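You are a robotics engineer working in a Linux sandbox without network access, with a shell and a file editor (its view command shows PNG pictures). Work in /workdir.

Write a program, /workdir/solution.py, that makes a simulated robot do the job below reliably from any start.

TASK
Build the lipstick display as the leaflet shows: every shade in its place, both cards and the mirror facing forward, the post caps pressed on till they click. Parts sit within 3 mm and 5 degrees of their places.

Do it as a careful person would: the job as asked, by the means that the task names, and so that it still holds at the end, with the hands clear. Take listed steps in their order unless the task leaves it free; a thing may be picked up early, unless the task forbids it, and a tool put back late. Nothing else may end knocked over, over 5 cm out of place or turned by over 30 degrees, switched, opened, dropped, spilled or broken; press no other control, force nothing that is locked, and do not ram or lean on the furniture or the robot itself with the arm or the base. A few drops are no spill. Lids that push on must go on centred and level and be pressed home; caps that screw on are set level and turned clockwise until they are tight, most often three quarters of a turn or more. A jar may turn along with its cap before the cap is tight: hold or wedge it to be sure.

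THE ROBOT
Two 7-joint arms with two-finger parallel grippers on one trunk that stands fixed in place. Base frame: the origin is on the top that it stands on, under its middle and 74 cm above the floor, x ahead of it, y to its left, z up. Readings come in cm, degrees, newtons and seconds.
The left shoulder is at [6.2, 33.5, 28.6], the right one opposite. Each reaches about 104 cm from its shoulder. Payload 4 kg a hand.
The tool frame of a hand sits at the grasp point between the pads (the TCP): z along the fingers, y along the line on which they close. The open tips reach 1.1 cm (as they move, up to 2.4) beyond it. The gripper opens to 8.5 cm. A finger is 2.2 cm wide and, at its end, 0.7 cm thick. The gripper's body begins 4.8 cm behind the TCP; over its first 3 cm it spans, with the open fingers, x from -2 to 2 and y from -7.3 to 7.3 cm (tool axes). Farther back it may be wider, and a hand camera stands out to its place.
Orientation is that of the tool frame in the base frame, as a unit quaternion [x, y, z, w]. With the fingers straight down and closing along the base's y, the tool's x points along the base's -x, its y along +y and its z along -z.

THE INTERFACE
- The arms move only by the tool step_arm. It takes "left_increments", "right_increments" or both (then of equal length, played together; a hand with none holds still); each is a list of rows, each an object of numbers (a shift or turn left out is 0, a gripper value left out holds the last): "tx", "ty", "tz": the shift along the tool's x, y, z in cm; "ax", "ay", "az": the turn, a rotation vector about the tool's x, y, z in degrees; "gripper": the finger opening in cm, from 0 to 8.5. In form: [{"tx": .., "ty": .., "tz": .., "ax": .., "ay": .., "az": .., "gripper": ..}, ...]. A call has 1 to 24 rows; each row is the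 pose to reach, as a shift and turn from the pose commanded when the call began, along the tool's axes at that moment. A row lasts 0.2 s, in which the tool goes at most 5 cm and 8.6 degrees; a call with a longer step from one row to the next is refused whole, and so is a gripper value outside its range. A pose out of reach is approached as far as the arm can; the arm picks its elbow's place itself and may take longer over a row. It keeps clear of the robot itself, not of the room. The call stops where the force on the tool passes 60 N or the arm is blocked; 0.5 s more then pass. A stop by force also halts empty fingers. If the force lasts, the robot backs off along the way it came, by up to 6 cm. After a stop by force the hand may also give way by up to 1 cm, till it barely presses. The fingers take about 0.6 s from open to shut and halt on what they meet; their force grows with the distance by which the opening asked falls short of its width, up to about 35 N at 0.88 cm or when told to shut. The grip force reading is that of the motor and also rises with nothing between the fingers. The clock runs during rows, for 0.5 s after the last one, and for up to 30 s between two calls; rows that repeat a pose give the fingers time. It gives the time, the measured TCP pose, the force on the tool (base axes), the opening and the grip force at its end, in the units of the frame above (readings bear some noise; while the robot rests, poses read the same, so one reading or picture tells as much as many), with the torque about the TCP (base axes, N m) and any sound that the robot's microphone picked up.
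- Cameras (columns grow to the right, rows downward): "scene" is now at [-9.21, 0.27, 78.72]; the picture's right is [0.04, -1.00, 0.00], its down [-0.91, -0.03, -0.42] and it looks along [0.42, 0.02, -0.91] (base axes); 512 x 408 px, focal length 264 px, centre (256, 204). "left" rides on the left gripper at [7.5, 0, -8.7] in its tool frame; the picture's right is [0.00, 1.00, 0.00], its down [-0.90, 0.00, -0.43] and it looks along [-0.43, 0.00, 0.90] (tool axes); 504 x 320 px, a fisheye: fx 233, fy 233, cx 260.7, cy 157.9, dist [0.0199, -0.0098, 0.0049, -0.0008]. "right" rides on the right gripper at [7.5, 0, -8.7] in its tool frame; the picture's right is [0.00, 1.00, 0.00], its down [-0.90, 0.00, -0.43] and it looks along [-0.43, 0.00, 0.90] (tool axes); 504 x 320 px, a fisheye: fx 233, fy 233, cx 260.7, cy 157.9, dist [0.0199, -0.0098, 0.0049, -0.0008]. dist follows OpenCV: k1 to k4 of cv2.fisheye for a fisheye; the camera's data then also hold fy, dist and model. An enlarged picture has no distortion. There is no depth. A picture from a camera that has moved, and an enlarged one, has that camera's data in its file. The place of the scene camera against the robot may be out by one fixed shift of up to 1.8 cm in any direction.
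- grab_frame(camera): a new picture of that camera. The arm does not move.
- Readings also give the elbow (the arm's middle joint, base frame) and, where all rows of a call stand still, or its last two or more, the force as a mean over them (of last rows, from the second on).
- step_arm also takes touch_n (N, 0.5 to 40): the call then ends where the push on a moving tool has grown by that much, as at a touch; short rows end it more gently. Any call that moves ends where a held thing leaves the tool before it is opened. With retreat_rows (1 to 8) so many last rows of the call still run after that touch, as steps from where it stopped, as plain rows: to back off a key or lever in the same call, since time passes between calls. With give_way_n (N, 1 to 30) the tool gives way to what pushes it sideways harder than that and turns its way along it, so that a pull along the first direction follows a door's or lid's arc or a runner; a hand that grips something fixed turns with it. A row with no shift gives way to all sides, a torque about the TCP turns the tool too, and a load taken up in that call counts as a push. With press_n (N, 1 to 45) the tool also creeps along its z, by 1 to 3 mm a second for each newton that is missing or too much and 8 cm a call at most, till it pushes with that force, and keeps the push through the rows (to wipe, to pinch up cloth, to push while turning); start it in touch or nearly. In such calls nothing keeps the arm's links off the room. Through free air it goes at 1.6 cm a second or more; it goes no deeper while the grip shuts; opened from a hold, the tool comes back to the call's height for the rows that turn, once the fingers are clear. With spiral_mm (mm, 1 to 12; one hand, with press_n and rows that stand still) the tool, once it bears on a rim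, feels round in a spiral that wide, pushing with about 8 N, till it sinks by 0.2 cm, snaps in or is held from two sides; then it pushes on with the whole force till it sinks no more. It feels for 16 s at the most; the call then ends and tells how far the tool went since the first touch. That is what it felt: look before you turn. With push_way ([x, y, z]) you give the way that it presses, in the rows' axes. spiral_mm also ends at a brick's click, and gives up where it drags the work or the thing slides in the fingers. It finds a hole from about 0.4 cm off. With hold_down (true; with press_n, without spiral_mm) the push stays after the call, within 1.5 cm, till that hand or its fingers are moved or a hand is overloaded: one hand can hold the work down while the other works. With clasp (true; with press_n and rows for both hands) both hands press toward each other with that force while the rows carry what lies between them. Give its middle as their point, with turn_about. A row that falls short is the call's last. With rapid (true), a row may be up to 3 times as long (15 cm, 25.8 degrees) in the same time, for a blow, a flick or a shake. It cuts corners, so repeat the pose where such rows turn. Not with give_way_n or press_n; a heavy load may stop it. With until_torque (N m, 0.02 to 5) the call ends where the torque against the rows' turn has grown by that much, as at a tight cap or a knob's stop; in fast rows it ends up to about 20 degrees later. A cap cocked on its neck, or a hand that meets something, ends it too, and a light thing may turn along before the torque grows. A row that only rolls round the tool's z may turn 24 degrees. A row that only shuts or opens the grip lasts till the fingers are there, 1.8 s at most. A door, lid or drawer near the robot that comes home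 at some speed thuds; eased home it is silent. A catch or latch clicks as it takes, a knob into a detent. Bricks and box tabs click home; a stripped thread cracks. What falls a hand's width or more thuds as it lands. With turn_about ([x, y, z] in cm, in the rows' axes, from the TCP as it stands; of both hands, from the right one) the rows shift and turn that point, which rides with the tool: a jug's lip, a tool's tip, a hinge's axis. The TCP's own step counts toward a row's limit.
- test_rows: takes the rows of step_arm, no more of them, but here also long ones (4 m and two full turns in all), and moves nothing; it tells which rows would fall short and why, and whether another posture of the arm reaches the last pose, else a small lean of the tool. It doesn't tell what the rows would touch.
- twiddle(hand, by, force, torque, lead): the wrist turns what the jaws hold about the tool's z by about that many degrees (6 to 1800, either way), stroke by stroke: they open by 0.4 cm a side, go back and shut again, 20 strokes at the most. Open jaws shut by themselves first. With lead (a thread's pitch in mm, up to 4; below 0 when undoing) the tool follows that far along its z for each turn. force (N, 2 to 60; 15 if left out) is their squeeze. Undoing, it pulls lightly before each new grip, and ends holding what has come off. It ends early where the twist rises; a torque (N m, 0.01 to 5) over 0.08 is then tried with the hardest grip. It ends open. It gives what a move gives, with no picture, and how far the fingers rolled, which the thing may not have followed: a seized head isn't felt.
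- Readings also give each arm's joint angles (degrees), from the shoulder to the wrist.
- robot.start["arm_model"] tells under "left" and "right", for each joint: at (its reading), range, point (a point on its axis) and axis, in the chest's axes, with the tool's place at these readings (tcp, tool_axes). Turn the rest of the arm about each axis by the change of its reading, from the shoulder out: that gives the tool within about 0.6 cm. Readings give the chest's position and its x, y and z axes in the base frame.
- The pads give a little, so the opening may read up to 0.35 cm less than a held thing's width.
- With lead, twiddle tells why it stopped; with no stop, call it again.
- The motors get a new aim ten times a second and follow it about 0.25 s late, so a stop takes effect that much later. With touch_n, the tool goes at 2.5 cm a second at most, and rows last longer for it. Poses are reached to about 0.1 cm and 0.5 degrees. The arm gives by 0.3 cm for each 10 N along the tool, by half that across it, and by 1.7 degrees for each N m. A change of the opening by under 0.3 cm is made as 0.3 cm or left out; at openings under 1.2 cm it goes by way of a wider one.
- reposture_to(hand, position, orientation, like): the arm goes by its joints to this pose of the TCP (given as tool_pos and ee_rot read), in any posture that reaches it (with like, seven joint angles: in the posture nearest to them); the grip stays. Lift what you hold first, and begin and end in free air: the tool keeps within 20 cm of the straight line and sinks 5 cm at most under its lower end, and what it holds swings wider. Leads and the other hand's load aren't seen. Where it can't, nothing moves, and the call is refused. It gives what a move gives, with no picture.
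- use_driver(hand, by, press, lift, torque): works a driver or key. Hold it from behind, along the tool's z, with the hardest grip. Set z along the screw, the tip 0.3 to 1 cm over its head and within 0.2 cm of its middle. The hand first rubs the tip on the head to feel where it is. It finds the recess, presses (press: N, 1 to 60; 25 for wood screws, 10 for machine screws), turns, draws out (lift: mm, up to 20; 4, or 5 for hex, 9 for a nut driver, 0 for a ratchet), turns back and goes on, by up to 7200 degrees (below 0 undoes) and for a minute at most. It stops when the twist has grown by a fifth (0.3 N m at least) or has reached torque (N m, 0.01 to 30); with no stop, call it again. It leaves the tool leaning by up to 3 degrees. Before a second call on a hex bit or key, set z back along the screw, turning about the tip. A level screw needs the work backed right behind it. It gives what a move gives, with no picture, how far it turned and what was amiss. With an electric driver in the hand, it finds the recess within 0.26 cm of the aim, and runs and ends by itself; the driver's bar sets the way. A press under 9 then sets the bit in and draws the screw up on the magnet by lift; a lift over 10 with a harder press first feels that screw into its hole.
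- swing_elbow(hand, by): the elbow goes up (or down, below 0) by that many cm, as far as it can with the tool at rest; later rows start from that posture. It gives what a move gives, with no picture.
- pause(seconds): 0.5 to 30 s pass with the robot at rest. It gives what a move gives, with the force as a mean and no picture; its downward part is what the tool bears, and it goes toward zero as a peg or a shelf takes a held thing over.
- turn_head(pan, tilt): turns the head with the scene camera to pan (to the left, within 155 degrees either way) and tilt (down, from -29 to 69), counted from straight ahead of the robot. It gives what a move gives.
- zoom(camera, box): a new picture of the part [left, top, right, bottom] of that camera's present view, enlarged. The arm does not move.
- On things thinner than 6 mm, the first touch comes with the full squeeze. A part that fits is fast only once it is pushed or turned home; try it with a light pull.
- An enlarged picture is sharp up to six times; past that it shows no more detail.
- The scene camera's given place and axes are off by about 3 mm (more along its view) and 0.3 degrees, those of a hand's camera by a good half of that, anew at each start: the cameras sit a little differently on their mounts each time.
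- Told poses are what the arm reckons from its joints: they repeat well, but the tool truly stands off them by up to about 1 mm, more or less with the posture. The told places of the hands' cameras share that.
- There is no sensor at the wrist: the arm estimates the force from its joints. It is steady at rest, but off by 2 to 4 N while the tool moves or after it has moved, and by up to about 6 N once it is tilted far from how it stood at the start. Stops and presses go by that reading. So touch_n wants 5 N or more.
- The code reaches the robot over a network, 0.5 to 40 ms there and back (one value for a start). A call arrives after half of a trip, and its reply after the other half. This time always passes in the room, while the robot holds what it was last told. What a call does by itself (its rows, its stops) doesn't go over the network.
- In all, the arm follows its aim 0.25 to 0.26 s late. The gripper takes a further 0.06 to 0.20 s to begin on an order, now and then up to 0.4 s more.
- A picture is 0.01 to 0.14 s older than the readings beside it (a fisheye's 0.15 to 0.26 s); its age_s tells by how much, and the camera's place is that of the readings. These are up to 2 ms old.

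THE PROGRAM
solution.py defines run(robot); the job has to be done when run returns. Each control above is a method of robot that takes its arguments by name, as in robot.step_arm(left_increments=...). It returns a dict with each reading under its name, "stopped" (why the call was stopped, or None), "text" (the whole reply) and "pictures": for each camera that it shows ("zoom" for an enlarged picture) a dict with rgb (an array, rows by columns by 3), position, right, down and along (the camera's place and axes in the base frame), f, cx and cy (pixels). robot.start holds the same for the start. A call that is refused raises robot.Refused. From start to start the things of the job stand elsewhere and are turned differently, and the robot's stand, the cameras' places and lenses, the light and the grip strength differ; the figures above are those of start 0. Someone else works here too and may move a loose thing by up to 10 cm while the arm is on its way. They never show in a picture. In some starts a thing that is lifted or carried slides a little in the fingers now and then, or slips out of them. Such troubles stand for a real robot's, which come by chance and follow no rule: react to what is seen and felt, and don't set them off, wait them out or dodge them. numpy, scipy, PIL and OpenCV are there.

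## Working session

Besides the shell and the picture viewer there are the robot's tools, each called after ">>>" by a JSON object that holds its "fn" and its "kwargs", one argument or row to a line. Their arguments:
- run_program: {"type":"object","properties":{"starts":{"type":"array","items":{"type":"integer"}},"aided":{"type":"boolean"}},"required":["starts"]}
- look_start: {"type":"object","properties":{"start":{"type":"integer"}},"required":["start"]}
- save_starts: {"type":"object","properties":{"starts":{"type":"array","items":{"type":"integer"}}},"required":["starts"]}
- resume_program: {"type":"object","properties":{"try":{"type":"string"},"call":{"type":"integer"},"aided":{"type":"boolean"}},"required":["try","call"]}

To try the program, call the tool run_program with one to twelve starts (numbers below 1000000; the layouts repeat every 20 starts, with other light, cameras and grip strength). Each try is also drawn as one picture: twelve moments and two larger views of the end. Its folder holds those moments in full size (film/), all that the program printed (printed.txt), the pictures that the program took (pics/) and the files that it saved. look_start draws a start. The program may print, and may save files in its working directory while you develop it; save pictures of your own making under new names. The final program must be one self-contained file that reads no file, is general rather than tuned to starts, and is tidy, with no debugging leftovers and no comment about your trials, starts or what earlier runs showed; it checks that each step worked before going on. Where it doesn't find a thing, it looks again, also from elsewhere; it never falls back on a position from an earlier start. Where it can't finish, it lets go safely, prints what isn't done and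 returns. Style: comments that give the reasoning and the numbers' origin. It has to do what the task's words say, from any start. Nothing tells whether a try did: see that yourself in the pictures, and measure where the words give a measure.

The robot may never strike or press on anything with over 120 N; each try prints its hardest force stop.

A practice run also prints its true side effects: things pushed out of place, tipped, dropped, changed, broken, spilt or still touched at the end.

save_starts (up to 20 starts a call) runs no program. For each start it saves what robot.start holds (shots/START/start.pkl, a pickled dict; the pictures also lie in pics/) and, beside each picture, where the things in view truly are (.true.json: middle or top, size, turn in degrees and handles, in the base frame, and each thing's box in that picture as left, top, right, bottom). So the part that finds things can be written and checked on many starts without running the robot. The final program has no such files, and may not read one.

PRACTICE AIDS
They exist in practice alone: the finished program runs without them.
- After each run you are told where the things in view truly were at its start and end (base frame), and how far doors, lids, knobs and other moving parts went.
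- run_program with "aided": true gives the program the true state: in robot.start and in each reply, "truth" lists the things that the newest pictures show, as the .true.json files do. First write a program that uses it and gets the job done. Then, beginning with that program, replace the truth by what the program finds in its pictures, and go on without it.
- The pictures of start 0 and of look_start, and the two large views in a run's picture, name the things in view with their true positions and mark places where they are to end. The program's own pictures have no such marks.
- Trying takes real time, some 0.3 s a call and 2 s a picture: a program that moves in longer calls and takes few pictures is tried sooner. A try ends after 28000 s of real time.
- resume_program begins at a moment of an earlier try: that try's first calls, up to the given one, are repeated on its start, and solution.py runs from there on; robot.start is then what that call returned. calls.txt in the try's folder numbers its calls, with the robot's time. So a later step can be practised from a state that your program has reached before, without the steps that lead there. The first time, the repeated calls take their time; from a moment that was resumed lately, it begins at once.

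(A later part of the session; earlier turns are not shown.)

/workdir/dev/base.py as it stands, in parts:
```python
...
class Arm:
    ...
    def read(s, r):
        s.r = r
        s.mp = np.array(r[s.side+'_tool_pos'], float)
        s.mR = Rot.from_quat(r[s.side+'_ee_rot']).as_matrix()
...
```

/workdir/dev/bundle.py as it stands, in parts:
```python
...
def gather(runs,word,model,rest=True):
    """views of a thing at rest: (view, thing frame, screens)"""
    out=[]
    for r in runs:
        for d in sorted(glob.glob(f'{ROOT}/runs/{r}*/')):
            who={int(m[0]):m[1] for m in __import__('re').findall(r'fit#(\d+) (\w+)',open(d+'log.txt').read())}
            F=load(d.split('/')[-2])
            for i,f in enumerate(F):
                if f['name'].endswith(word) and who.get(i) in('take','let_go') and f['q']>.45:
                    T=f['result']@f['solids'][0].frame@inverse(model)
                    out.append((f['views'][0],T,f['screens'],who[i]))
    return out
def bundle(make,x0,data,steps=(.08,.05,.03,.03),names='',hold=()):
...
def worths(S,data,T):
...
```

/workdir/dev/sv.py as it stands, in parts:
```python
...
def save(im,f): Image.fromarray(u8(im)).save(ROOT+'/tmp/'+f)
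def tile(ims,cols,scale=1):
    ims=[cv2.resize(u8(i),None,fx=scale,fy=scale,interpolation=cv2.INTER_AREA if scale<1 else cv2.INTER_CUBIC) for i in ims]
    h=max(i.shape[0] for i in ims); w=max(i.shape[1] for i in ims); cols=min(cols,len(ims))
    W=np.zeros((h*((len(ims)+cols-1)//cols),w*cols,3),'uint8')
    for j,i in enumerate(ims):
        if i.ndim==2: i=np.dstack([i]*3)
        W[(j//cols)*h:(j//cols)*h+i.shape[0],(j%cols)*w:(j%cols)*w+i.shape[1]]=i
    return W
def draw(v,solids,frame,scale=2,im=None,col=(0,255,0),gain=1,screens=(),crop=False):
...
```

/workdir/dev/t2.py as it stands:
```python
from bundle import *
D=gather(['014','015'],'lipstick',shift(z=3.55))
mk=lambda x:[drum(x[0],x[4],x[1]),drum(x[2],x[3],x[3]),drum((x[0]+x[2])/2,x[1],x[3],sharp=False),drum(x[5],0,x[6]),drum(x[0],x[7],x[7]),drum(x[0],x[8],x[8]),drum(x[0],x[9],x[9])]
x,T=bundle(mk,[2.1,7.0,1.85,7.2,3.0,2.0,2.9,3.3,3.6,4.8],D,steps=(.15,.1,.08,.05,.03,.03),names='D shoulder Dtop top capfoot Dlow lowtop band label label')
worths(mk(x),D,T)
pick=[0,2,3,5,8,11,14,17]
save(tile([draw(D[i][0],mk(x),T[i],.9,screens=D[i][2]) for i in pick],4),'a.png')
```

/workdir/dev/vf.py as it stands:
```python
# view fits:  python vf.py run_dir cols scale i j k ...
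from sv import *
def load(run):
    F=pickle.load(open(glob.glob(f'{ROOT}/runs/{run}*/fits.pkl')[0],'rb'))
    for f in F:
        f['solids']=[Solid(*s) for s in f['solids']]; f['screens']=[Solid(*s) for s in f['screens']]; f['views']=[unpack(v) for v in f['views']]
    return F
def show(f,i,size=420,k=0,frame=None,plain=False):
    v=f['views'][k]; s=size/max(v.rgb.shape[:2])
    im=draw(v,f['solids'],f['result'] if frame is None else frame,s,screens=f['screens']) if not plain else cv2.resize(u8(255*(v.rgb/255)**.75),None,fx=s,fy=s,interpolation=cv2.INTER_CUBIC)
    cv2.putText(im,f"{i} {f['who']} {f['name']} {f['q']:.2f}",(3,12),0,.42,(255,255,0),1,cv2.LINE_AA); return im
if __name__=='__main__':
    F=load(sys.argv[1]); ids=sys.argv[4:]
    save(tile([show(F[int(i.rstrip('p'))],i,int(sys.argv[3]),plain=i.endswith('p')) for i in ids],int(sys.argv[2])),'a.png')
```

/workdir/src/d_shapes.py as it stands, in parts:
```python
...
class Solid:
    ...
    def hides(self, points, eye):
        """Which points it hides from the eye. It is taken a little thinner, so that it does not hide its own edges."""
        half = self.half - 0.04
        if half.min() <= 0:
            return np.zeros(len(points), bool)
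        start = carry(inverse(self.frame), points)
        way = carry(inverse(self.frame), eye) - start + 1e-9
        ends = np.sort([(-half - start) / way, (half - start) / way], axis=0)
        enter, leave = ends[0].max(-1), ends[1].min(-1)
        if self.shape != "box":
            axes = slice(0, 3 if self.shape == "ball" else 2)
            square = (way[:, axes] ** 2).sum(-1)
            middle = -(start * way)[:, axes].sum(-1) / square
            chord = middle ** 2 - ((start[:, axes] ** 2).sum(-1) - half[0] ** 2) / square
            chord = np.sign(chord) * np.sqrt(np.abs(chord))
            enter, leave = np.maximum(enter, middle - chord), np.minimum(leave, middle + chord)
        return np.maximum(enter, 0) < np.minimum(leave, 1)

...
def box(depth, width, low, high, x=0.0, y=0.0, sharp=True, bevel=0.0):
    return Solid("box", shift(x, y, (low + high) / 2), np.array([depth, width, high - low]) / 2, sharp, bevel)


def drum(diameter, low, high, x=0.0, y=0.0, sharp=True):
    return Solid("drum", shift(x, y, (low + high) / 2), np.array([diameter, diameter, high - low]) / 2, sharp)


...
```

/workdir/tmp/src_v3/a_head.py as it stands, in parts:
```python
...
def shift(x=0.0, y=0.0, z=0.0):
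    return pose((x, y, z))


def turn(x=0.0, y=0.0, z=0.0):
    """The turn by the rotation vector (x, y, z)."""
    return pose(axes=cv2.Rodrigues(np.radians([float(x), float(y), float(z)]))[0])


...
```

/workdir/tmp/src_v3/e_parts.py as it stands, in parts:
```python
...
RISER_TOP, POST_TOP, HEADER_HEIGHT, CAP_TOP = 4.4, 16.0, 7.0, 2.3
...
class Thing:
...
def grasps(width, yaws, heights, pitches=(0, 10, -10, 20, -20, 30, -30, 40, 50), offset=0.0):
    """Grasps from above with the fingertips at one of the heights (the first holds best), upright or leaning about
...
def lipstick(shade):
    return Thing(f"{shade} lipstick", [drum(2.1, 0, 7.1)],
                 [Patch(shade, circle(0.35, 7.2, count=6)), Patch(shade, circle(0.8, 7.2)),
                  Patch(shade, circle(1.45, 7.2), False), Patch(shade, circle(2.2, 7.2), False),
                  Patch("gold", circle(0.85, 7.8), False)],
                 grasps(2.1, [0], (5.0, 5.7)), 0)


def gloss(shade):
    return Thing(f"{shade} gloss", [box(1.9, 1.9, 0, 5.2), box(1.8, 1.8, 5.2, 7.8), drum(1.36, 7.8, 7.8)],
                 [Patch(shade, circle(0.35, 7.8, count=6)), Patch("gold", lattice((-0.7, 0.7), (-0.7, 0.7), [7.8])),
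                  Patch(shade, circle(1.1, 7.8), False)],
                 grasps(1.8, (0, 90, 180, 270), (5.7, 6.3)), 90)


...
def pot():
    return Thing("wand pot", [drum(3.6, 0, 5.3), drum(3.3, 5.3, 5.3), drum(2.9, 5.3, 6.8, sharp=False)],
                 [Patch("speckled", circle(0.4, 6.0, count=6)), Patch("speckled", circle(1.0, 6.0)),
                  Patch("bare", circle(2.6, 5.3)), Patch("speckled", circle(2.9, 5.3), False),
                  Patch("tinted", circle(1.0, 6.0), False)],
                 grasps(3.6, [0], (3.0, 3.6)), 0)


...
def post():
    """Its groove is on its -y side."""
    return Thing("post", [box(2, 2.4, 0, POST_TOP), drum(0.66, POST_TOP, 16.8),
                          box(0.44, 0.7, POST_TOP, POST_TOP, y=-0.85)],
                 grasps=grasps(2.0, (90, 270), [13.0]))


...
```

View /workdir/tmp/a.png

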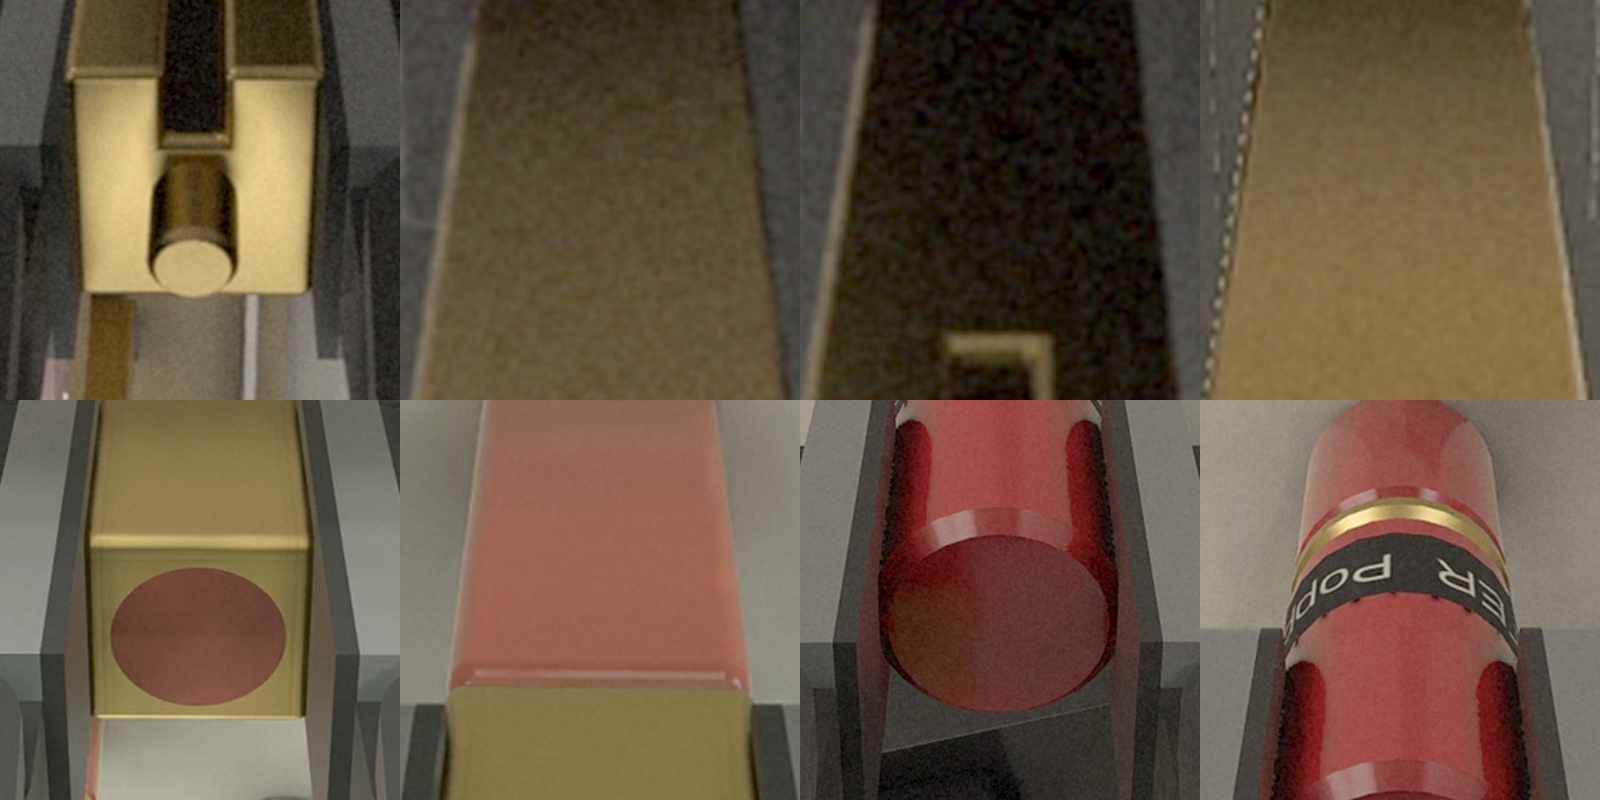

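```bash
cd /workdir/dev && sed -i "s#glob.glob(f'{ROOT}/runs/{r}\*/')):#glob.glob(f'{ROOT}/runs/{r}*/')):\n            if not os.path.exists(d+'fits.pkl'): continue#" bundle.py && rm ../tmp/a.png; time python3 t2.py
```

```text
D shoulder Dtop top capfoot Dlow lowtop band label label
[2.094 6.964 1.787 7.123 2.847 2.085 2.837 3.157 3.446 4.55 ] q 0.822 min 0.54 med 0.0054 24
{0: 0.86, 1: 0.78, 3: 0.8, 4: 0.85, 5: 0.79, 6: 0.8}
real	0m11.544s
user	0m11.005s
sys	0m0.449s
```

View /workdir/tmp/a.png

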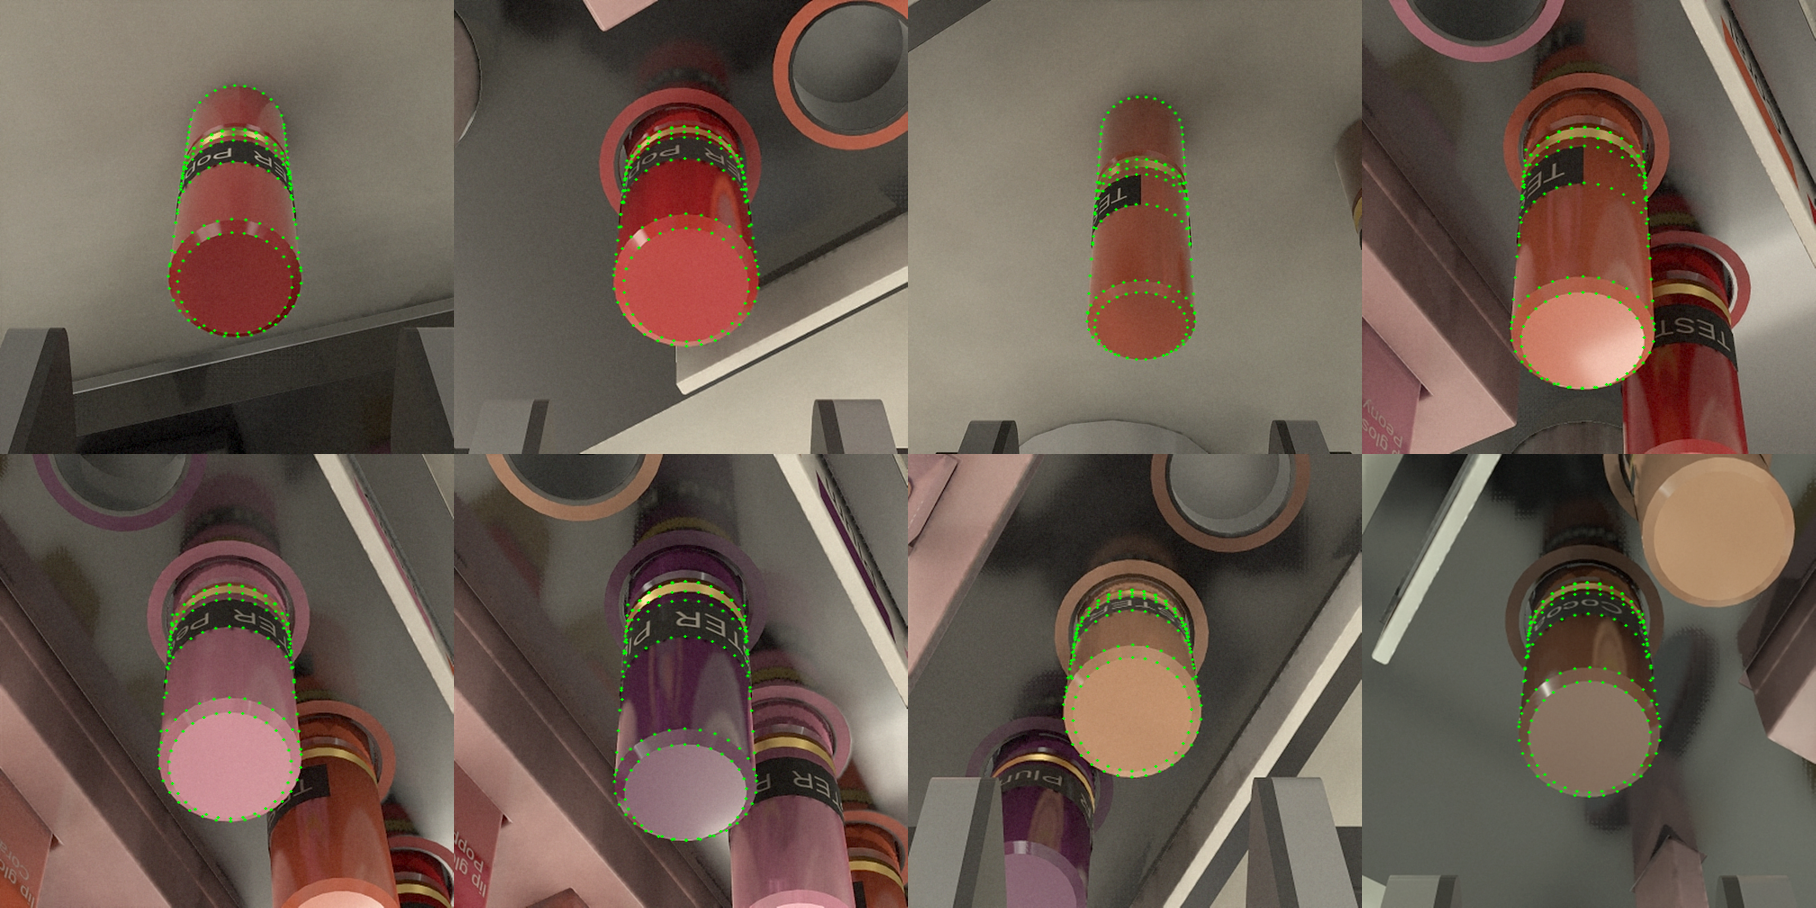

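```bash
cd /workdir/dev && cat > t2.py <<'E'
from bundle import *
R=['014','015']
D=gather(R,'lipstick',shift(z=3.55))
mk=lambda x:[drum(x[0],x[4],x[1]),drum(x[2],x[3],x[3]),drum((x[0]+x[2])/2,x[1],x[3],sharp=False)]+[drum(x[0],z,z) for z in x[5:]]
x,T=bundle(mk,[2.09,7.04,1.79,7.2,0.08,2.92,3.24,3.53,4.63],D,names='D shoulder Dtop top foot band band label label',hold=[3]); worths(mk(x),D,T)
ims=[]
D=gather(R,'gloss',shift(z=2.6))
mk=lambda x:[box(x[0],x[0],x[7],x[1],bevel=x[2]),box(x[3],x[3],x[8],x[4],bevel=x[5]),drum(x[6],x[4],x[4])]
x,T=bundle(mk,[1.9,5.2,.1,1.8,7.8,.1,1.36,0,5.2],D,names='w top bevel wcap top bevel disc foot capfoot',hold=[4]); worths(mk(x),D,T)
ims+=[draw(D[i][0],mk(x),T[i],.8,screens=D[i][2]) for i in (0,2,3,5)]
D=gather(R,'post',shift(z=8))
mk=lambda x:[box(x[0],x[1],0,x[2],bevel=x[3]),drum(x[4],x[2],x[5]),drum(x[6],x[7],x[7]),box(x[8],x[9],x[2],x[2],y=x[10])]
x,T=bundle(mk,[2,2.4,16,.06,.7,16.6,.58,16.8,.5,.7,-.85],D,names='w d top bevel peg pegshoulder Dtop top groove w d y',hold=[2]); worths(mk(x),D,T)
ims+=[draw(D[i][0],mk(x),T[i],.8,screens=D[i][2]) for i in (0,1,2,5)]
save(tile(ims,4),'a.png')
E
rm ../tmp/a.png; time python3 t2.py
```

```text
D shoulder Dtop top foot band band label label
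[2.081 7.044 1.775 7.2   0.16  2.961 3.267 3.554 4.65 ] q 0.822 min 0.5 med 0.0051 24
{0: 0.84, 1: 0.79, 3: 0.83, 4: 0.86, 5: 0.79, 6: 0.8}
w top bevel wcap top bevel disc foot capfoot
[ 1.887  5.285  0.189  1.845  7.8    0.141  1.395 -0.053  5.16 ] q 0.82 min 0.77 med 0.007 24
{0: 0.75, 1: 0.8, 2: 0.96}
w d top bevel peg pegshoulder Dtop top groove w d y
[ 1.993  2.395 16.     0.142  0.691 16.679  0.568 16.771  0.506  0.714 -0.83 ] q 0.819 min 0.7 med 0.0076 42
{0: 0.82, 1: 0.87, 2: 0.88, 3: 0.64}
real	0m29.503s
user	0m48.932s
sys	0m0.576s
```

View /workdir/tmp/a.png

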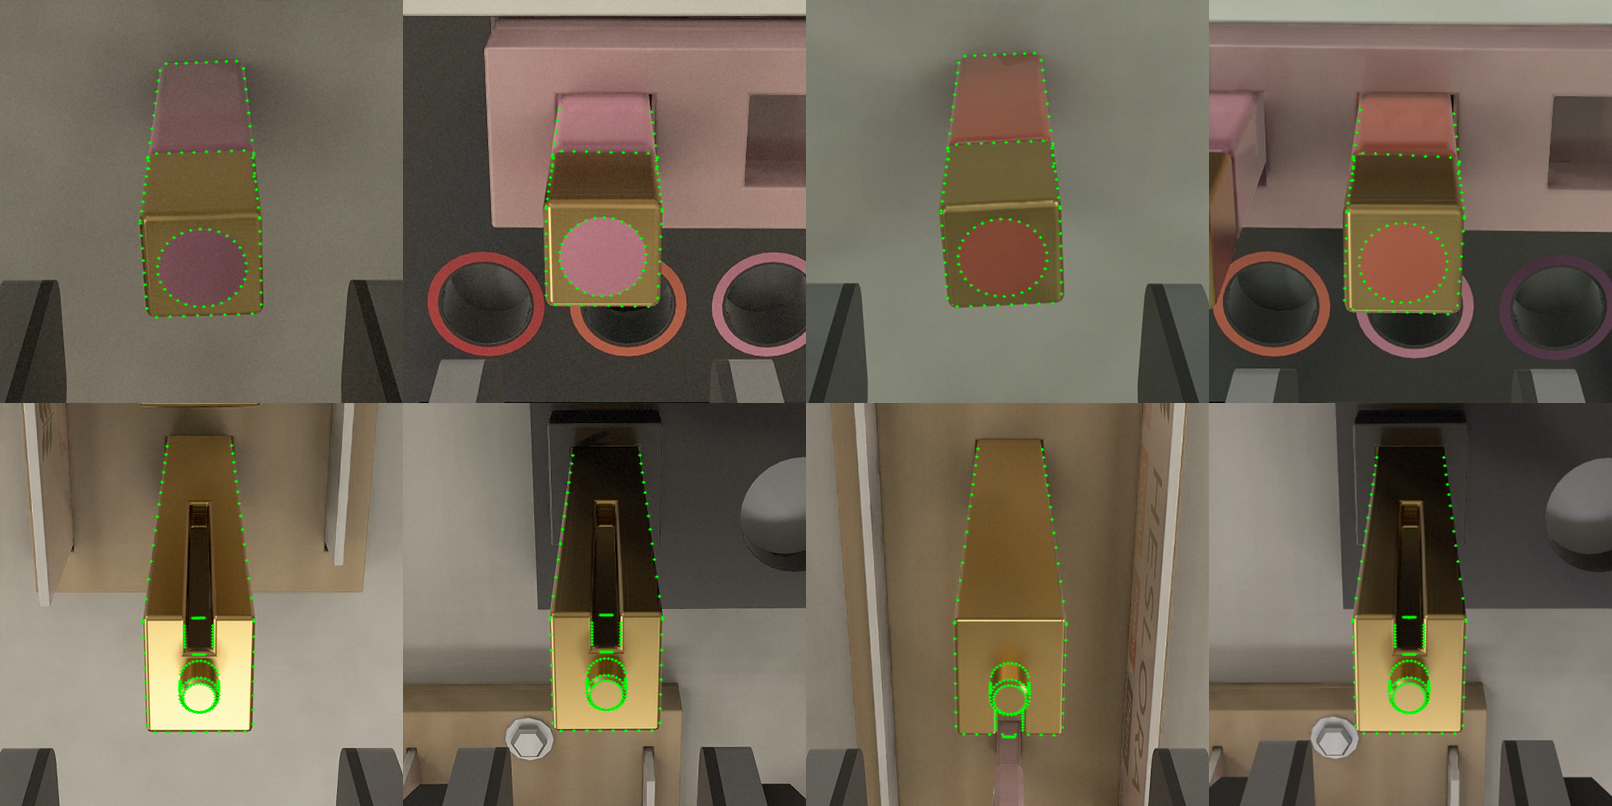

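```bash
cd /workdir && sed -i 's/        half = self.half - 0.04$/        half = self.half - 0.04 - 0.3 * self.bevel/' src/d_shapes.py && cd dev && cat > t2.py <<'E'
from bundle import *
R=['014','015']
ims=[]
D=gather(R,'gloss',shift(z=2.6))
mk=lambda x:[box(x[0],x[0],x[7],x[1],bevel=x[2]),box(x[3],x[3],x[8],x[4],bevel=x[5]),drum(x[6],x[4],x[4])]
x,T=bundle(mk,[1.9,5.28,.15,1.84,7.8,.14,1.39,0,5.2],D,names='w top bevel wcap top bevel disc foot capfoot',hold=[4]); worths(mk(x),D,T)
D=gather(R,'post',shift(z=8))
mk=lambda x:[box(x[0],x[1],0,x[2],bevel=x[3]),drum(x[4],x[2],x[5]),drum(x[6],x[7],x[7]),box(x[8],x[9],x[2],x[2],y=x[10])]
x,T=bundle(mk,[2,2.4,16,.12,.7,16.68,.57,16.8,.5,.7,-.85],D,names='w d top bevel peg pegshoulder Dtop top groove w d y',hold=[2]); worths(mk(x),D,T)
D=gather(R,'pot',shift(z=2.65))
mk=lambda x:[drum(x[0],x[3],x[1]),drum(x[2],x[4],x[4]),drum(2.9,5.3,6.8,sharp=False)]
x,T=bundle(mk,[3.6,5.3,3.3,0,5.3],D,names='pot D top inner foot innertop',hold=[3]); worths(mk(x),D,T)
ims+=[draw(D[i][0],mk(x),T[i],.8,screens=D[i][2]) for i in (0,1)]
D=gather(R,'mirror',shift(z=3.15))
mk=lambda x:[box(x[0],x[1],0,x[2]),Solid("drum", shift(z=x[3]) @ turn(y=90), np.array([x[4], x[4], x[5]]))]
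x,T=bundle(mk,[.8,1.38,6.3,9.2,2.97,.4],D,names='mirror'); worths(mk(x),D,T)
ims+=[draw(D[i][0],mk(x),T[i],.8,screens=D[i][2]) for i in (0,2)]
D=gather(R,'cap',shift(z=.55))
mk=lambda x:[drum(x[0], 0, 1.1, sharp=False), drum(x[0], 0, 0), Solid("ball", shift(z=x[1]), np.full(3, x[2]))]
x,T=bundle(mk,[2.4,1.1,1.2],D,names='cap'); worths(mk(x),D,T)
ims+=[draw(D[i][0],mk(x),T[i],.8,screens=D[i][2]) for i in (0,1)]
D=gather(R,'riser',shift(z=2.2))
mk=lambda x:[box(x[0], x[1], 0, x[2],bevel=x[4])] + [box(x[3], x[3], x[2], x[2], y=y) for y in (-6,-2,2,6)]
x,T=bundle(mk,[4,17,4.4,2.04,.03],D,names='riser'); worths(mk(x),D,T)
for nm,L,H in (('card',21.7,7),('strip',21.6,3.8)):
    D=gather(R,nm,shift(z=H/2))
    mk=lambda x:[box(x[0], x[1], 0, x[2],bevel=x[3])]
    x,T=bundle(mk,[.3,L,H,.02],D,names=nm,hold=[1,2]); worths(mk(x),D,T)
    ims+=[draw(D[i][0],mk(x),T[i],.8,screens=D[i][2]) for i in (2,)]
save(tile(ims,4),'a.png')
E
rm ../tmp/a.png; time python3 t2.py
```

```text
w top bevel wcap top bevel disc foot capfoot
[1.907 5.287 0.185 1.896 7.8   0.18  1.395 0.008 5.196] q 0.885 min 0.84 med 0.0039 24
{0: 0.78, 1: 0.92, 2: 0.96}
w d top bevel peg pegshoulder Dtop top groove w d y
[ 2.005  2.436 16.     0.214  0.692 16.683  0.559 16.76   0.506  0.653 -0.865] q 0.825 min 0.73 med 0.0065 42
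{0: 0.81, 1: 0.87, 2: 0.9, 3: 0.66}
pot D top inner foot innertop
[3.628 5.397 3.303 0.    5.391] q 0.869 min 0.82 med 0.0038 6
{0: 0.84, 1: 0.94}
mirror
[0.938 1.38  6.303 9.188 2.976 0.402] q 0.784 min 0.74 med 0.0063 6
{1: 0.78, 0: 0.71}
cap
[2.388 1.097 1.189] q 0.768 min 0.65 med 0.0103 32
{1: 0.82, 2: 0.73}
riser
[ 3.993 16.987  4.388  2.055  0.024] q 0.863 min 0.82 med 0.0106 12
{0: 0.78, 1: 0.84, 2: 0.88, 3: 0.94, 4: 0.93}
card
[ 0.305 21.7    7.    -0.049] q 0.943 min 0.87 med 0.0067 16
{0: 0.94}
strip
[ 0.29  21.6    3.8   -0.101] q 0.966 min 0.96 med 0.0039 8
{0: 0.97}
real	0m39.281s
user	1m2.443s
sys	0m0.984s
```

View /workdir/tmp/a.png

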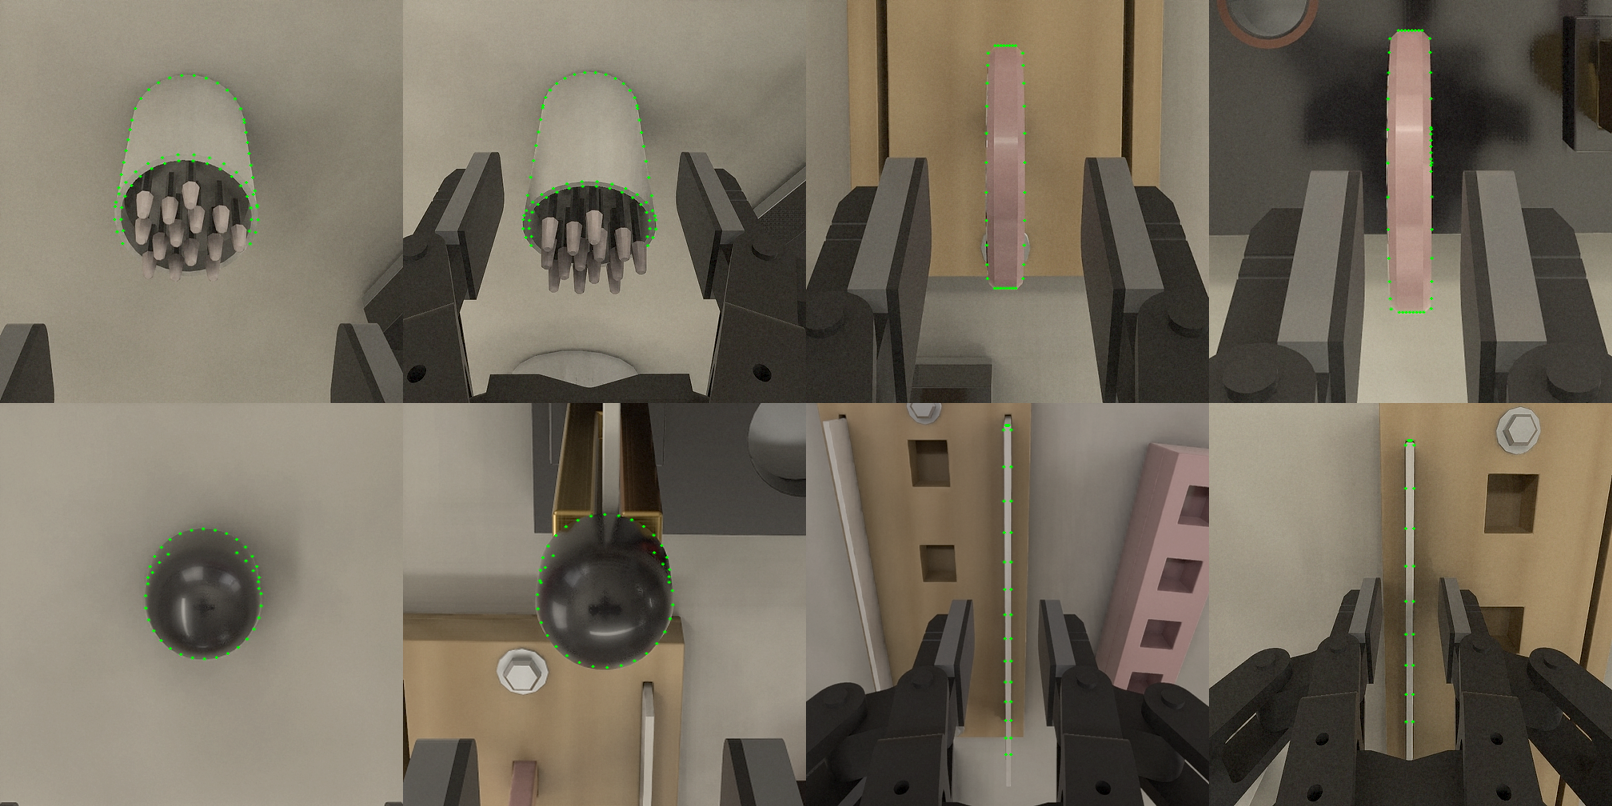

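```bash
cd /workdir && python3 - <<'E'
p='src/e_parts.py'; s=open(p).read()
s=s.replace('''    return Thing(f"{shade} lipstick", [drum(2.1, 0, 7.1)],
''','''    """A tube with a chamfered top; the four outlines are the edges of its gold band and its label."""
    return Thing(f"{shade} lipstick", [drum(2.08, 0.1, 7.04), drum(1.93, 7.04, 7.2, sharp=False), drum(1.78, 7.2, 7.2)] +
                 [drum(2.08, z, z) for z in (2.96, 3.27, 3.55, 4.65)],
''')
s=s.replace('''[box(1.9, 1.9, 0, 5.2), box(1.8, 1.8, 5.2, 7.8), drum(1.36, 7.8, 7.8)],''','''
                 [box(1.9, 1.9, 0, 5.28, bevel=0.18), box(1.9, 1.9, 5.2, 7.8, bevel=0.18), drum(1.4, 7.8, 7.8)],''').replace('gloss", \n','gloss",\n')
s=s.replace("grasps(1.8, (0, 90, 180, 270), (5.7, 6.3))","grasps(1.9, (0, 90, 180, 270), (5.7, 6.3))")
s=s.replace("[drum(3.6, 0, 5.3), drum(3.3, 5.3, 5.3), drum(2.9, 5.3, 6.8, sharp=False)]","[drum(3.62, 0, 5.4), drum(3.3, 5.4, 5.4), drum(2.9, 5.4, 6.8, sharp=False)]")
s=s.replace('''[box(2, 2.4, 0, POST_TOP), drum(0.66, POST_TOP, 16.8),
                          box(0.44, 0.7, POST_TOP, POST_TOP, y=-0.85)],''','''[box(2, 2.41, 0, POST_TOP, bevel=0.16), drum(0.69, POST_TOP, 16.7), drum(0.56, 16.78, 16.78),
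                          box(0.5, 0.66, POST_TOP, POST_TOP, y=-0.86)],''')
open(p,'w').write(s)
E
grep -h "w 1.[89]" runs/015_start5/log.txt | grep -o "w 1.[0-9]*" | sort | uniq -c; sed -n '/PLAN post/,$p' runs/015_start2/log.txt | cut -c1-175 | head -42; grep CAL runs/015_start2/log.txt; grep -i "base" runs/015_start2/printed.txt | head -3 | cut -c1-300
```

```text
      4 w 1.88
      8 w 1.92
      1 w 10
      2 w 11
      3 w 179
[250 246s] PLAN post [37.12 34.97  0.5 ] yaw -0.0 tilt 0.0 -> left pick yaw 90 put yaw 90 lean 0 cost 1.7
[258 271s]  fit#16 take post d [ 0.07 -0.05  0.  ] [0.   0.   0.75] q 0.7 TRUE gap [-0.18  0.08  0.  ] tilt 0 yaw -90.0
[260 276s]  step l 11 {'touch_n': 8} pos [37.   34.91 15.92] F [-1.  -0.8  0.6] w 3.99 0.0 |  
[262 276s]  fit#17 take post d [0.01 0.08 0.  ] [ 0.    0.   -0.63] q 0.69 TRUE gap [-0.19 -0.01  0.  ] tilt 0 yaw -90.0
[264 278s]  step l 1 {} pos [37.06 35.08 15.86] F [-0.3  0.2 -0.2] w 2.01 35.1 |  
[266 280s]  fit#18 regard post d [-0.24 -0.04  0.32] [ 0.    0.86 -0.  ] q 0.63 TRUE gap [-0.21 -0.14  0.31] tilt 0 yaw -90.0
[266 280s]  fit#19 regard post d [-0.   -0.05  0.  ] [0. 0. 0.] q 0.57 TRUE gap [-0.22  0.   -0.01] tilt 0 yaw -90.0
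[274 291s]  fit#20 regard post d [ 0.04 -0.    0.09] [ 0.   -0.16 -0.  ] q 0.76 TRUE gap [-0.15 -0.01  0.07] tilt 0 yaw -90.0
[274 291s]  fit#21 regard post d [-0.02 -0.    0.  ] [0. 0. 0.] q 0.71 TRUE gap [-0.15 -0.01 -0.02] tilt 0 yaw -90.0
[275 291s]  fit#22 sight post d [ 0.03 -0.02  0.  ] [0. 0. 0.] q 0.65 
[278 295s]  step l 8 {'touch_n': 6} pos [34.21  5.46 18.79] F [-0.1 -0.6  0.5] w 2.01 34.7 |  
[279 299s]  step l 17 {'touch_n': 6} pos [34.19  5.52 16.18] F [-0.8 -0.2  2.3] w 2.01 34.9 | stopped in row 16 (left hand): TOUCH 
[279 299s] PRINT post foot at [-0.01  0.05  0.03]
[283 303s]  fit#23 let_go post d [-0.01  0.02  0.  ] [0.   0.   0.59] q 0.77 TRUE gap [-0.14  0.08  0.  ] tilt 0 yaw -90.0
[283 303s] PLAN post [37.11 28.97  0.5 ] yaw -0.0 tilt 0.0 -> left pick yaw -90 put yaw 90 lean 0 cost 2.0
[291 312s]  fit#24 take post d [ 0.02 -0.07  0.  ] [ 0.    0.   -0.94] q 0.58 TRUE gap [-0.13  0.09  0.  ] tilt 0 yaw -90.0
[293 316s]  step l 11 {'touch_n': 8} pos [36.97 28.93 15.77] F [-0.1 -0.2  0.5] w 4.03 0.0 |  
[295 317s]  fit#25 take post d [-0.02 -0.    0.  ] [ 0.    0.   -0.01] q 0.61 TRUE gap [-0.11  0.09  0.  ] tilt 0 yaw -90.0
[297 319s]  step l 1 {} pos [37.   28.94 15.8 ] F [-0.2 -0.7  1.1] w 2.05 34.9 |  
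[299 320s]  fit#26 regard post d [-0.14 -0.    0.25] [-0.   -0.88  0.  ] q 0.67 TRUE gap [-0.1   0.37  0.23] tilt 0 yaw -90.0
[299 320s]  fit#27 regard post d [-0.   -0.01  0.  ] [0. 0. 0.] q 0.57 TRUE gap [-0.09  0.12 -0.01] tilt 0 yaw -90.0
[307 332s]  fit#28 regard post d [-0.16 -0.01  0.23] [-0.    0.52  0.  ] q 0.73 TRUE gap [-0.24 -0.11  0.23] tilt 0 yaw 90.0
[307 332s]  fit#29 regard post d [-0.03 -0.    0.  ] [0. 0. 0.] q 0.69 TRUE gap [-0.23  0.02 -0.01] tilt 0 yaw 90.0
[308 332s]  fit#30 sight post d [ 0.04 -0.01  0.  ] [0. 0. 0.] q 0.61 
[311 336s]  step l 8 {'touch_n': 6} pos [ 34.25 -17.59  19.12] F [-0.1 -0.2  2.3] w 2.01 34.9 | stopped in row 8 (left hand): TOUCH 
[312 353s]  step l 4 {'press_n': 8, 'spiral_mm': 4} pos [ 34.25 -17.68  19.09] F [0.5 0.6 7.6] w 2.01 34.9 | the left tool went since the first touch: [-0.02, -0.1, -0.04] 
[312 353s] PRINT post foot at [ 0.06 -0.09  2.99]
[315 355s]  fit#31 regard post d [-0.29 -0.    0.21] [ 0.    2.26 -0.  ] q 0.74 TRUE gap [-0.15 -0.12  0.2 ] tilt 2 yaw 90.0
[315 355s]  fit#32 regard post d [0.04 0.   0.  ] [0. 0. 0.] q 0.68 TRUE gap [-0.15 -0.15 -0.  ] tilt 2 yaw 90.0
[316 355s]  fit#33 sight post d [0.05 0.01 0.  ] [0. 0. 0.] q 0.57 
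[319 359s]  step l 9 {'touch_n': 6} pos [ 34.19 -17.57  19.11] F [-0.3  1.7  5.9] w 2.01 34.6 |  
[320 360s]  step l 18 {'touch_n': 6} pos [ 34.21 -17.54  19.11] F [-0.8  0.   1.3] w 2.01 34.8 | stopped in row 4 (left hand): TOUCH 
[321 377s]  step l 4 {'press_n': 8, 'spiral_mm': 4} pos [ 34.07 -17.54  19.07] F [ 0.7 -0.8  7.3] w 2.01 34.9 | the left tool went since the first touch: [-0.12, -0.02, -0.03]
[321 377s] PRINT post foot at [ 0.04 -0.17  2.96]
[324 379s]  fit#34 regard post d [-0.31  0.01  0.23] [0.  3.6 0. ] q 0.75 TRUE gap [-0.14 -0.08  0.25] tilt 3 yaw 90.0
[324 379s]  fit#35 regard post d [ 0.07 -0.    0.  ] [0. 0. 0.] q 0.61 TRUE gap [-0.16 -0.28  0.04] tilt 3 yaw 90.0
[325 379s]  fit#36 sight post d [0.04 0.03 0.  ] [0. 0. 0.] q 0.6 
[328 385s]  step l 9 {'touch_n': 6} pos [ 34.16 -17.6   19.05] F [ 0.6 -0.3  3.3] w 2.01 34.4 | stopped in row 9 (left hand): TOUCH 
[329 402s]  step l 4 {'press_n': 8, 'spiral_mm': 4} pos [ 34.21 -17.65  19.02] F [2.  1.9 8.7] w 2.01 35.0 | the left tool went since the first touch: [0.05, -0.04, -0.03] 
[329 402s] PRINT post foot at [ 0.16 -0.01  2.94]
[331 404s] PRINT Not done: the post does not go in
[331 404s] cpu 31 MB 592
[186 174s] CAL right [-0.1   0.14 -0.31] [-0.03 -0.23  0.08] offset [0. 0. 0.] base [28.1  -6.07  0.  ] yaw -0.1 tilt 0.0
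[250 246s] CAL left [ 0.05 -0.2   0.14] [-0.02 -0.03 -0.03] offset [0.14 0.05 0.  ] base [28.1  -6.07  0.  ] yaw -0.1 tilt 0.0
```

```bash
cd /workdir && tail -22 runs/015_start6/log.txt | cut -c1-200; cat dev/t_plan.py; grep -n "lipstick" runs/015_start6/printed.txt | head -5 | cut -c1-600
```

```text
[822 934s] PRINT red lipstick foot at [ 0.02  0.03 -0.02]
[826 938s]  fit#139 let_go red lipstick d [ 0.11 -0.11  0.  ] [0. 0. 0.] q 0.83 TRUE gap [-0.01  0.03  0.05] tilt 0 yaw 110.0
[826 938s] PLAN orange lipstick [14.74 -4.28  0.  ] yaw -0.0 tilt 0.0 -> right pick yaw -105 put yaw -120 lean 10 cost 2.7
[841 959s]  fit#140 take orange lipstick d [0.02 0.03 0.  ] [0. 0. 0.] q 0.79 TRUE gap [0.04 0.05 0.05] tilt 0 yaw 10.0
[843 962s]  step r 9 {'touch_n': 8} pos [14.73 -4.54  8.11] F [-0.2 -0.8  2. ] w 4.08 0.1 |  
[845 963s]  fit#141 take orange lipstick d [-0.03  0.01  0.  ] [0. 0. 0.] q 0.74 TRUE gap [0.07 0.04 0.05] tilt 0 yaw 10.0
[847 966s]  step r 1 {} pos [14.7  -4.42  8.1 ] F [ 0.7 -1.8  3.4] w 2.08 43.7 |  
[849 967s]  fit#142 regard orange lipstick d [-0.19 -0.09  0.35] [ 0.    0.37 -0.  ] q 0.8 TRUE gap [0.05 0.12 0.38] tilt 0 yaw 10.0
[849 967s]  fit#143 regard orange lipstick d [-0.02 -0.09  0.  ] [0. 0. 0.] q 0.73 TRUE gap [ 0.02 -0.    0.  ] tilt 0 yaw 10.0
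[857 975s]  fit#144 regard orange lipstick d [-0.09  0.01  0.17] [-0.   -0.33  0.  ] q 0.83 TRUE gap [0.1  0.16 0.26] tilt 1 yaw -5.0
[857 975s]  fit#145 regard orange lipstick d [ 0.02 -0.    0.  ] [0. 0. 0.] q 0.67 TRUE gap [0.08 0.1  0.08] tilt 1 yaw -5.0
[858 975s]  fit#146 sight orange lipstick d [0.04 0.02 0.  ] [0. 0. 0.] q 0.79 
[861 979s]  step r 9 {'touch_n': 6} pos [23.8   4.12 10.29] F [-0.3  0.4  1.7] w 2.08 43.4 |  
[862 982s]  step r 10 {'touch_n': 6} pos [23.8   4.14  8.92] F [-0.8 -0.8  2.6] w 2.08 43.7 | stopped in row 10 (right hand): TOUCH 
[862 982s] PRINT orange lipstick foot at [ 0.04 -0.05  0.03]
[866 986s]  fit#147 let_go orange lipstick d [ 0.06 -0.02  0.  ] [0. 0. 0.] q 0.89 TRUE gap [0.08 0.08 0.05] tilt 0 yaw -5.0
[866 986s] PLAN pink lipstick [ 16.47 -32.62   0.  ] yaw -0.0 tilt 0.0 -> left pick yaw -165 put yaw 60 lean 20 cost 4.0
[866 986s] PLAN pink lipstick [ 16.47 -32.62   0.  ] yaw -0.0 tilt 0.0 -> left pick yaw -135 put yaw 60 lean 20 cost 4.1
[866 986s] PLAN pink lipstick [ 16.47 -32.62   0.  ] yaw -0.0 tilt 0.0 -> left pick yaw -165 put yaw 60 lean 30 cost 4.7
[866 986s] PLAN pink lipstick [ 16.47 -32.62   0.  ] yaw -0.0 tilt 0.0 -> left pick yaw -150 put yaw 60 lean 30 cost 4.7
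[874 1003s] PRINT Not done: the left arm finds no free way
[874 1003s] cpu 50 MB 568
from sv import *
import time
class FakeRobot:
    def __init__(s,n): s.start=pickle.load(open(f'{ROOT}/shots/{n}/start.pkl','rb'))
R=FakeRobot(0); arms=[Arm(R,s) for s in ('left','right')]
for a in arms: print(a.side,a.wrist_turn(a.pose),-a.sign*a.reading('joint angles')[6],a.shoulder)
for n in map(int,sys.argv[1:]):
    t0=time.time()
    V,T=survey(n); big=pickle.load(open(f'../tmp/big{n}.pkl','rb')); sm=pickle.load(open(f'../tmp/small{n}.pkl','rb'))
    B,K,Lf=base(),rack(),leaflet(); B.pose,K.pose,Lf.pose=big['base'],big['rack'],big['leaflet']
    def at(t,p): t.pose=p; return t
    P=[at(post(),K.pose@shift(0,y,.5)) for y in (8.5,2.5)]
    H=at(card('header',21.7,7,2.2),K.pose@shift(4.3,0,.5)); S=at(card('strip',21.6,3.8,1.4),K.pose@shift(-4.3,0,.5)); M=at(mirror(),K.pose@shift(0,-7,.5))
    get=lambda t,j=0: at(t,sm[t.name+str(j)])
    C=[get(cap(),j) for j in (0,1)]; Ri=get(riser()); Gl=[get(gloss(s)) for s in GLOSS_SHADES]; Li=[get(lipstick(s)) for s in LIPSTICK_SHADES]; Po=get(pot())
    for g in Gl: g.pose=g.pose@turn(z=wrap(yaw_of(g.pose),90)-yaw_of(g.pose))
    things=[B,K,Lf,robot_body(arms),*P,H,S,M,*C,Ri,*Gl,*Li,Po]
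    I=np.eye(4)
    steps=[(P[0],shift(*SOCKETS[0],.8),I),(P[1],shift(*SOCKETS[1],.8)@turn(z=180),I),(H,shift(6.2,0,9.8),I)]+[(c,shift(*s,16.8),I) for c,s in zip(C,SOCKETS)]
    steps+=[(Ri,shift(1,0,.8),shift(z=1.2)@turn(y=-8.6))]+[(g,shift(1,h[1],2.8),I) for g,h in zip(Gl,RISER_HOLES)]+[(S,shift(*STRIP_PLACE,1.6),I),(M,shift(*MIRROR_PLACE,.8),I),(Po,shift(*POT_PLACE,.8),I)]+[(l,shift(*r,.8),I) for l,r in zip(Li,RINGS)]
    line=f'{n}:'
    for t,pl,en in steps:
        cl=cloud_of([o for o in things if o is not t])
        p=plan_move(arms,t,B.pose@pl@en,cl)
        if p is None: line+=f' {t.name}:NONE{t.pose[:2,3].round(0)}'
        else:
            h=p.place@p.grasp.hand; k=t.pose@p.spin@p.grasp.hand
            if len(sys.argv)==2: print(t.name,p.arm.side,'pick',round(yaw_of(k)),'put',round(yaw_of(h)),'tilt',round(180-tilt_of(h)),'cost',round(p.cost,1),'gap',round(clearance(hand_solids(p.opening),k,cl),2),round(clearance(hand_solids(p.grasp.width+.6),h,cl),2),p.opening)
            line+=f' {p.arm.side[0]}{180-tilt_of(k):.0f}:{p.cost:.0f}'
        t.pose=B.pose@pl
    print(line,round(time.time()-t0))
```

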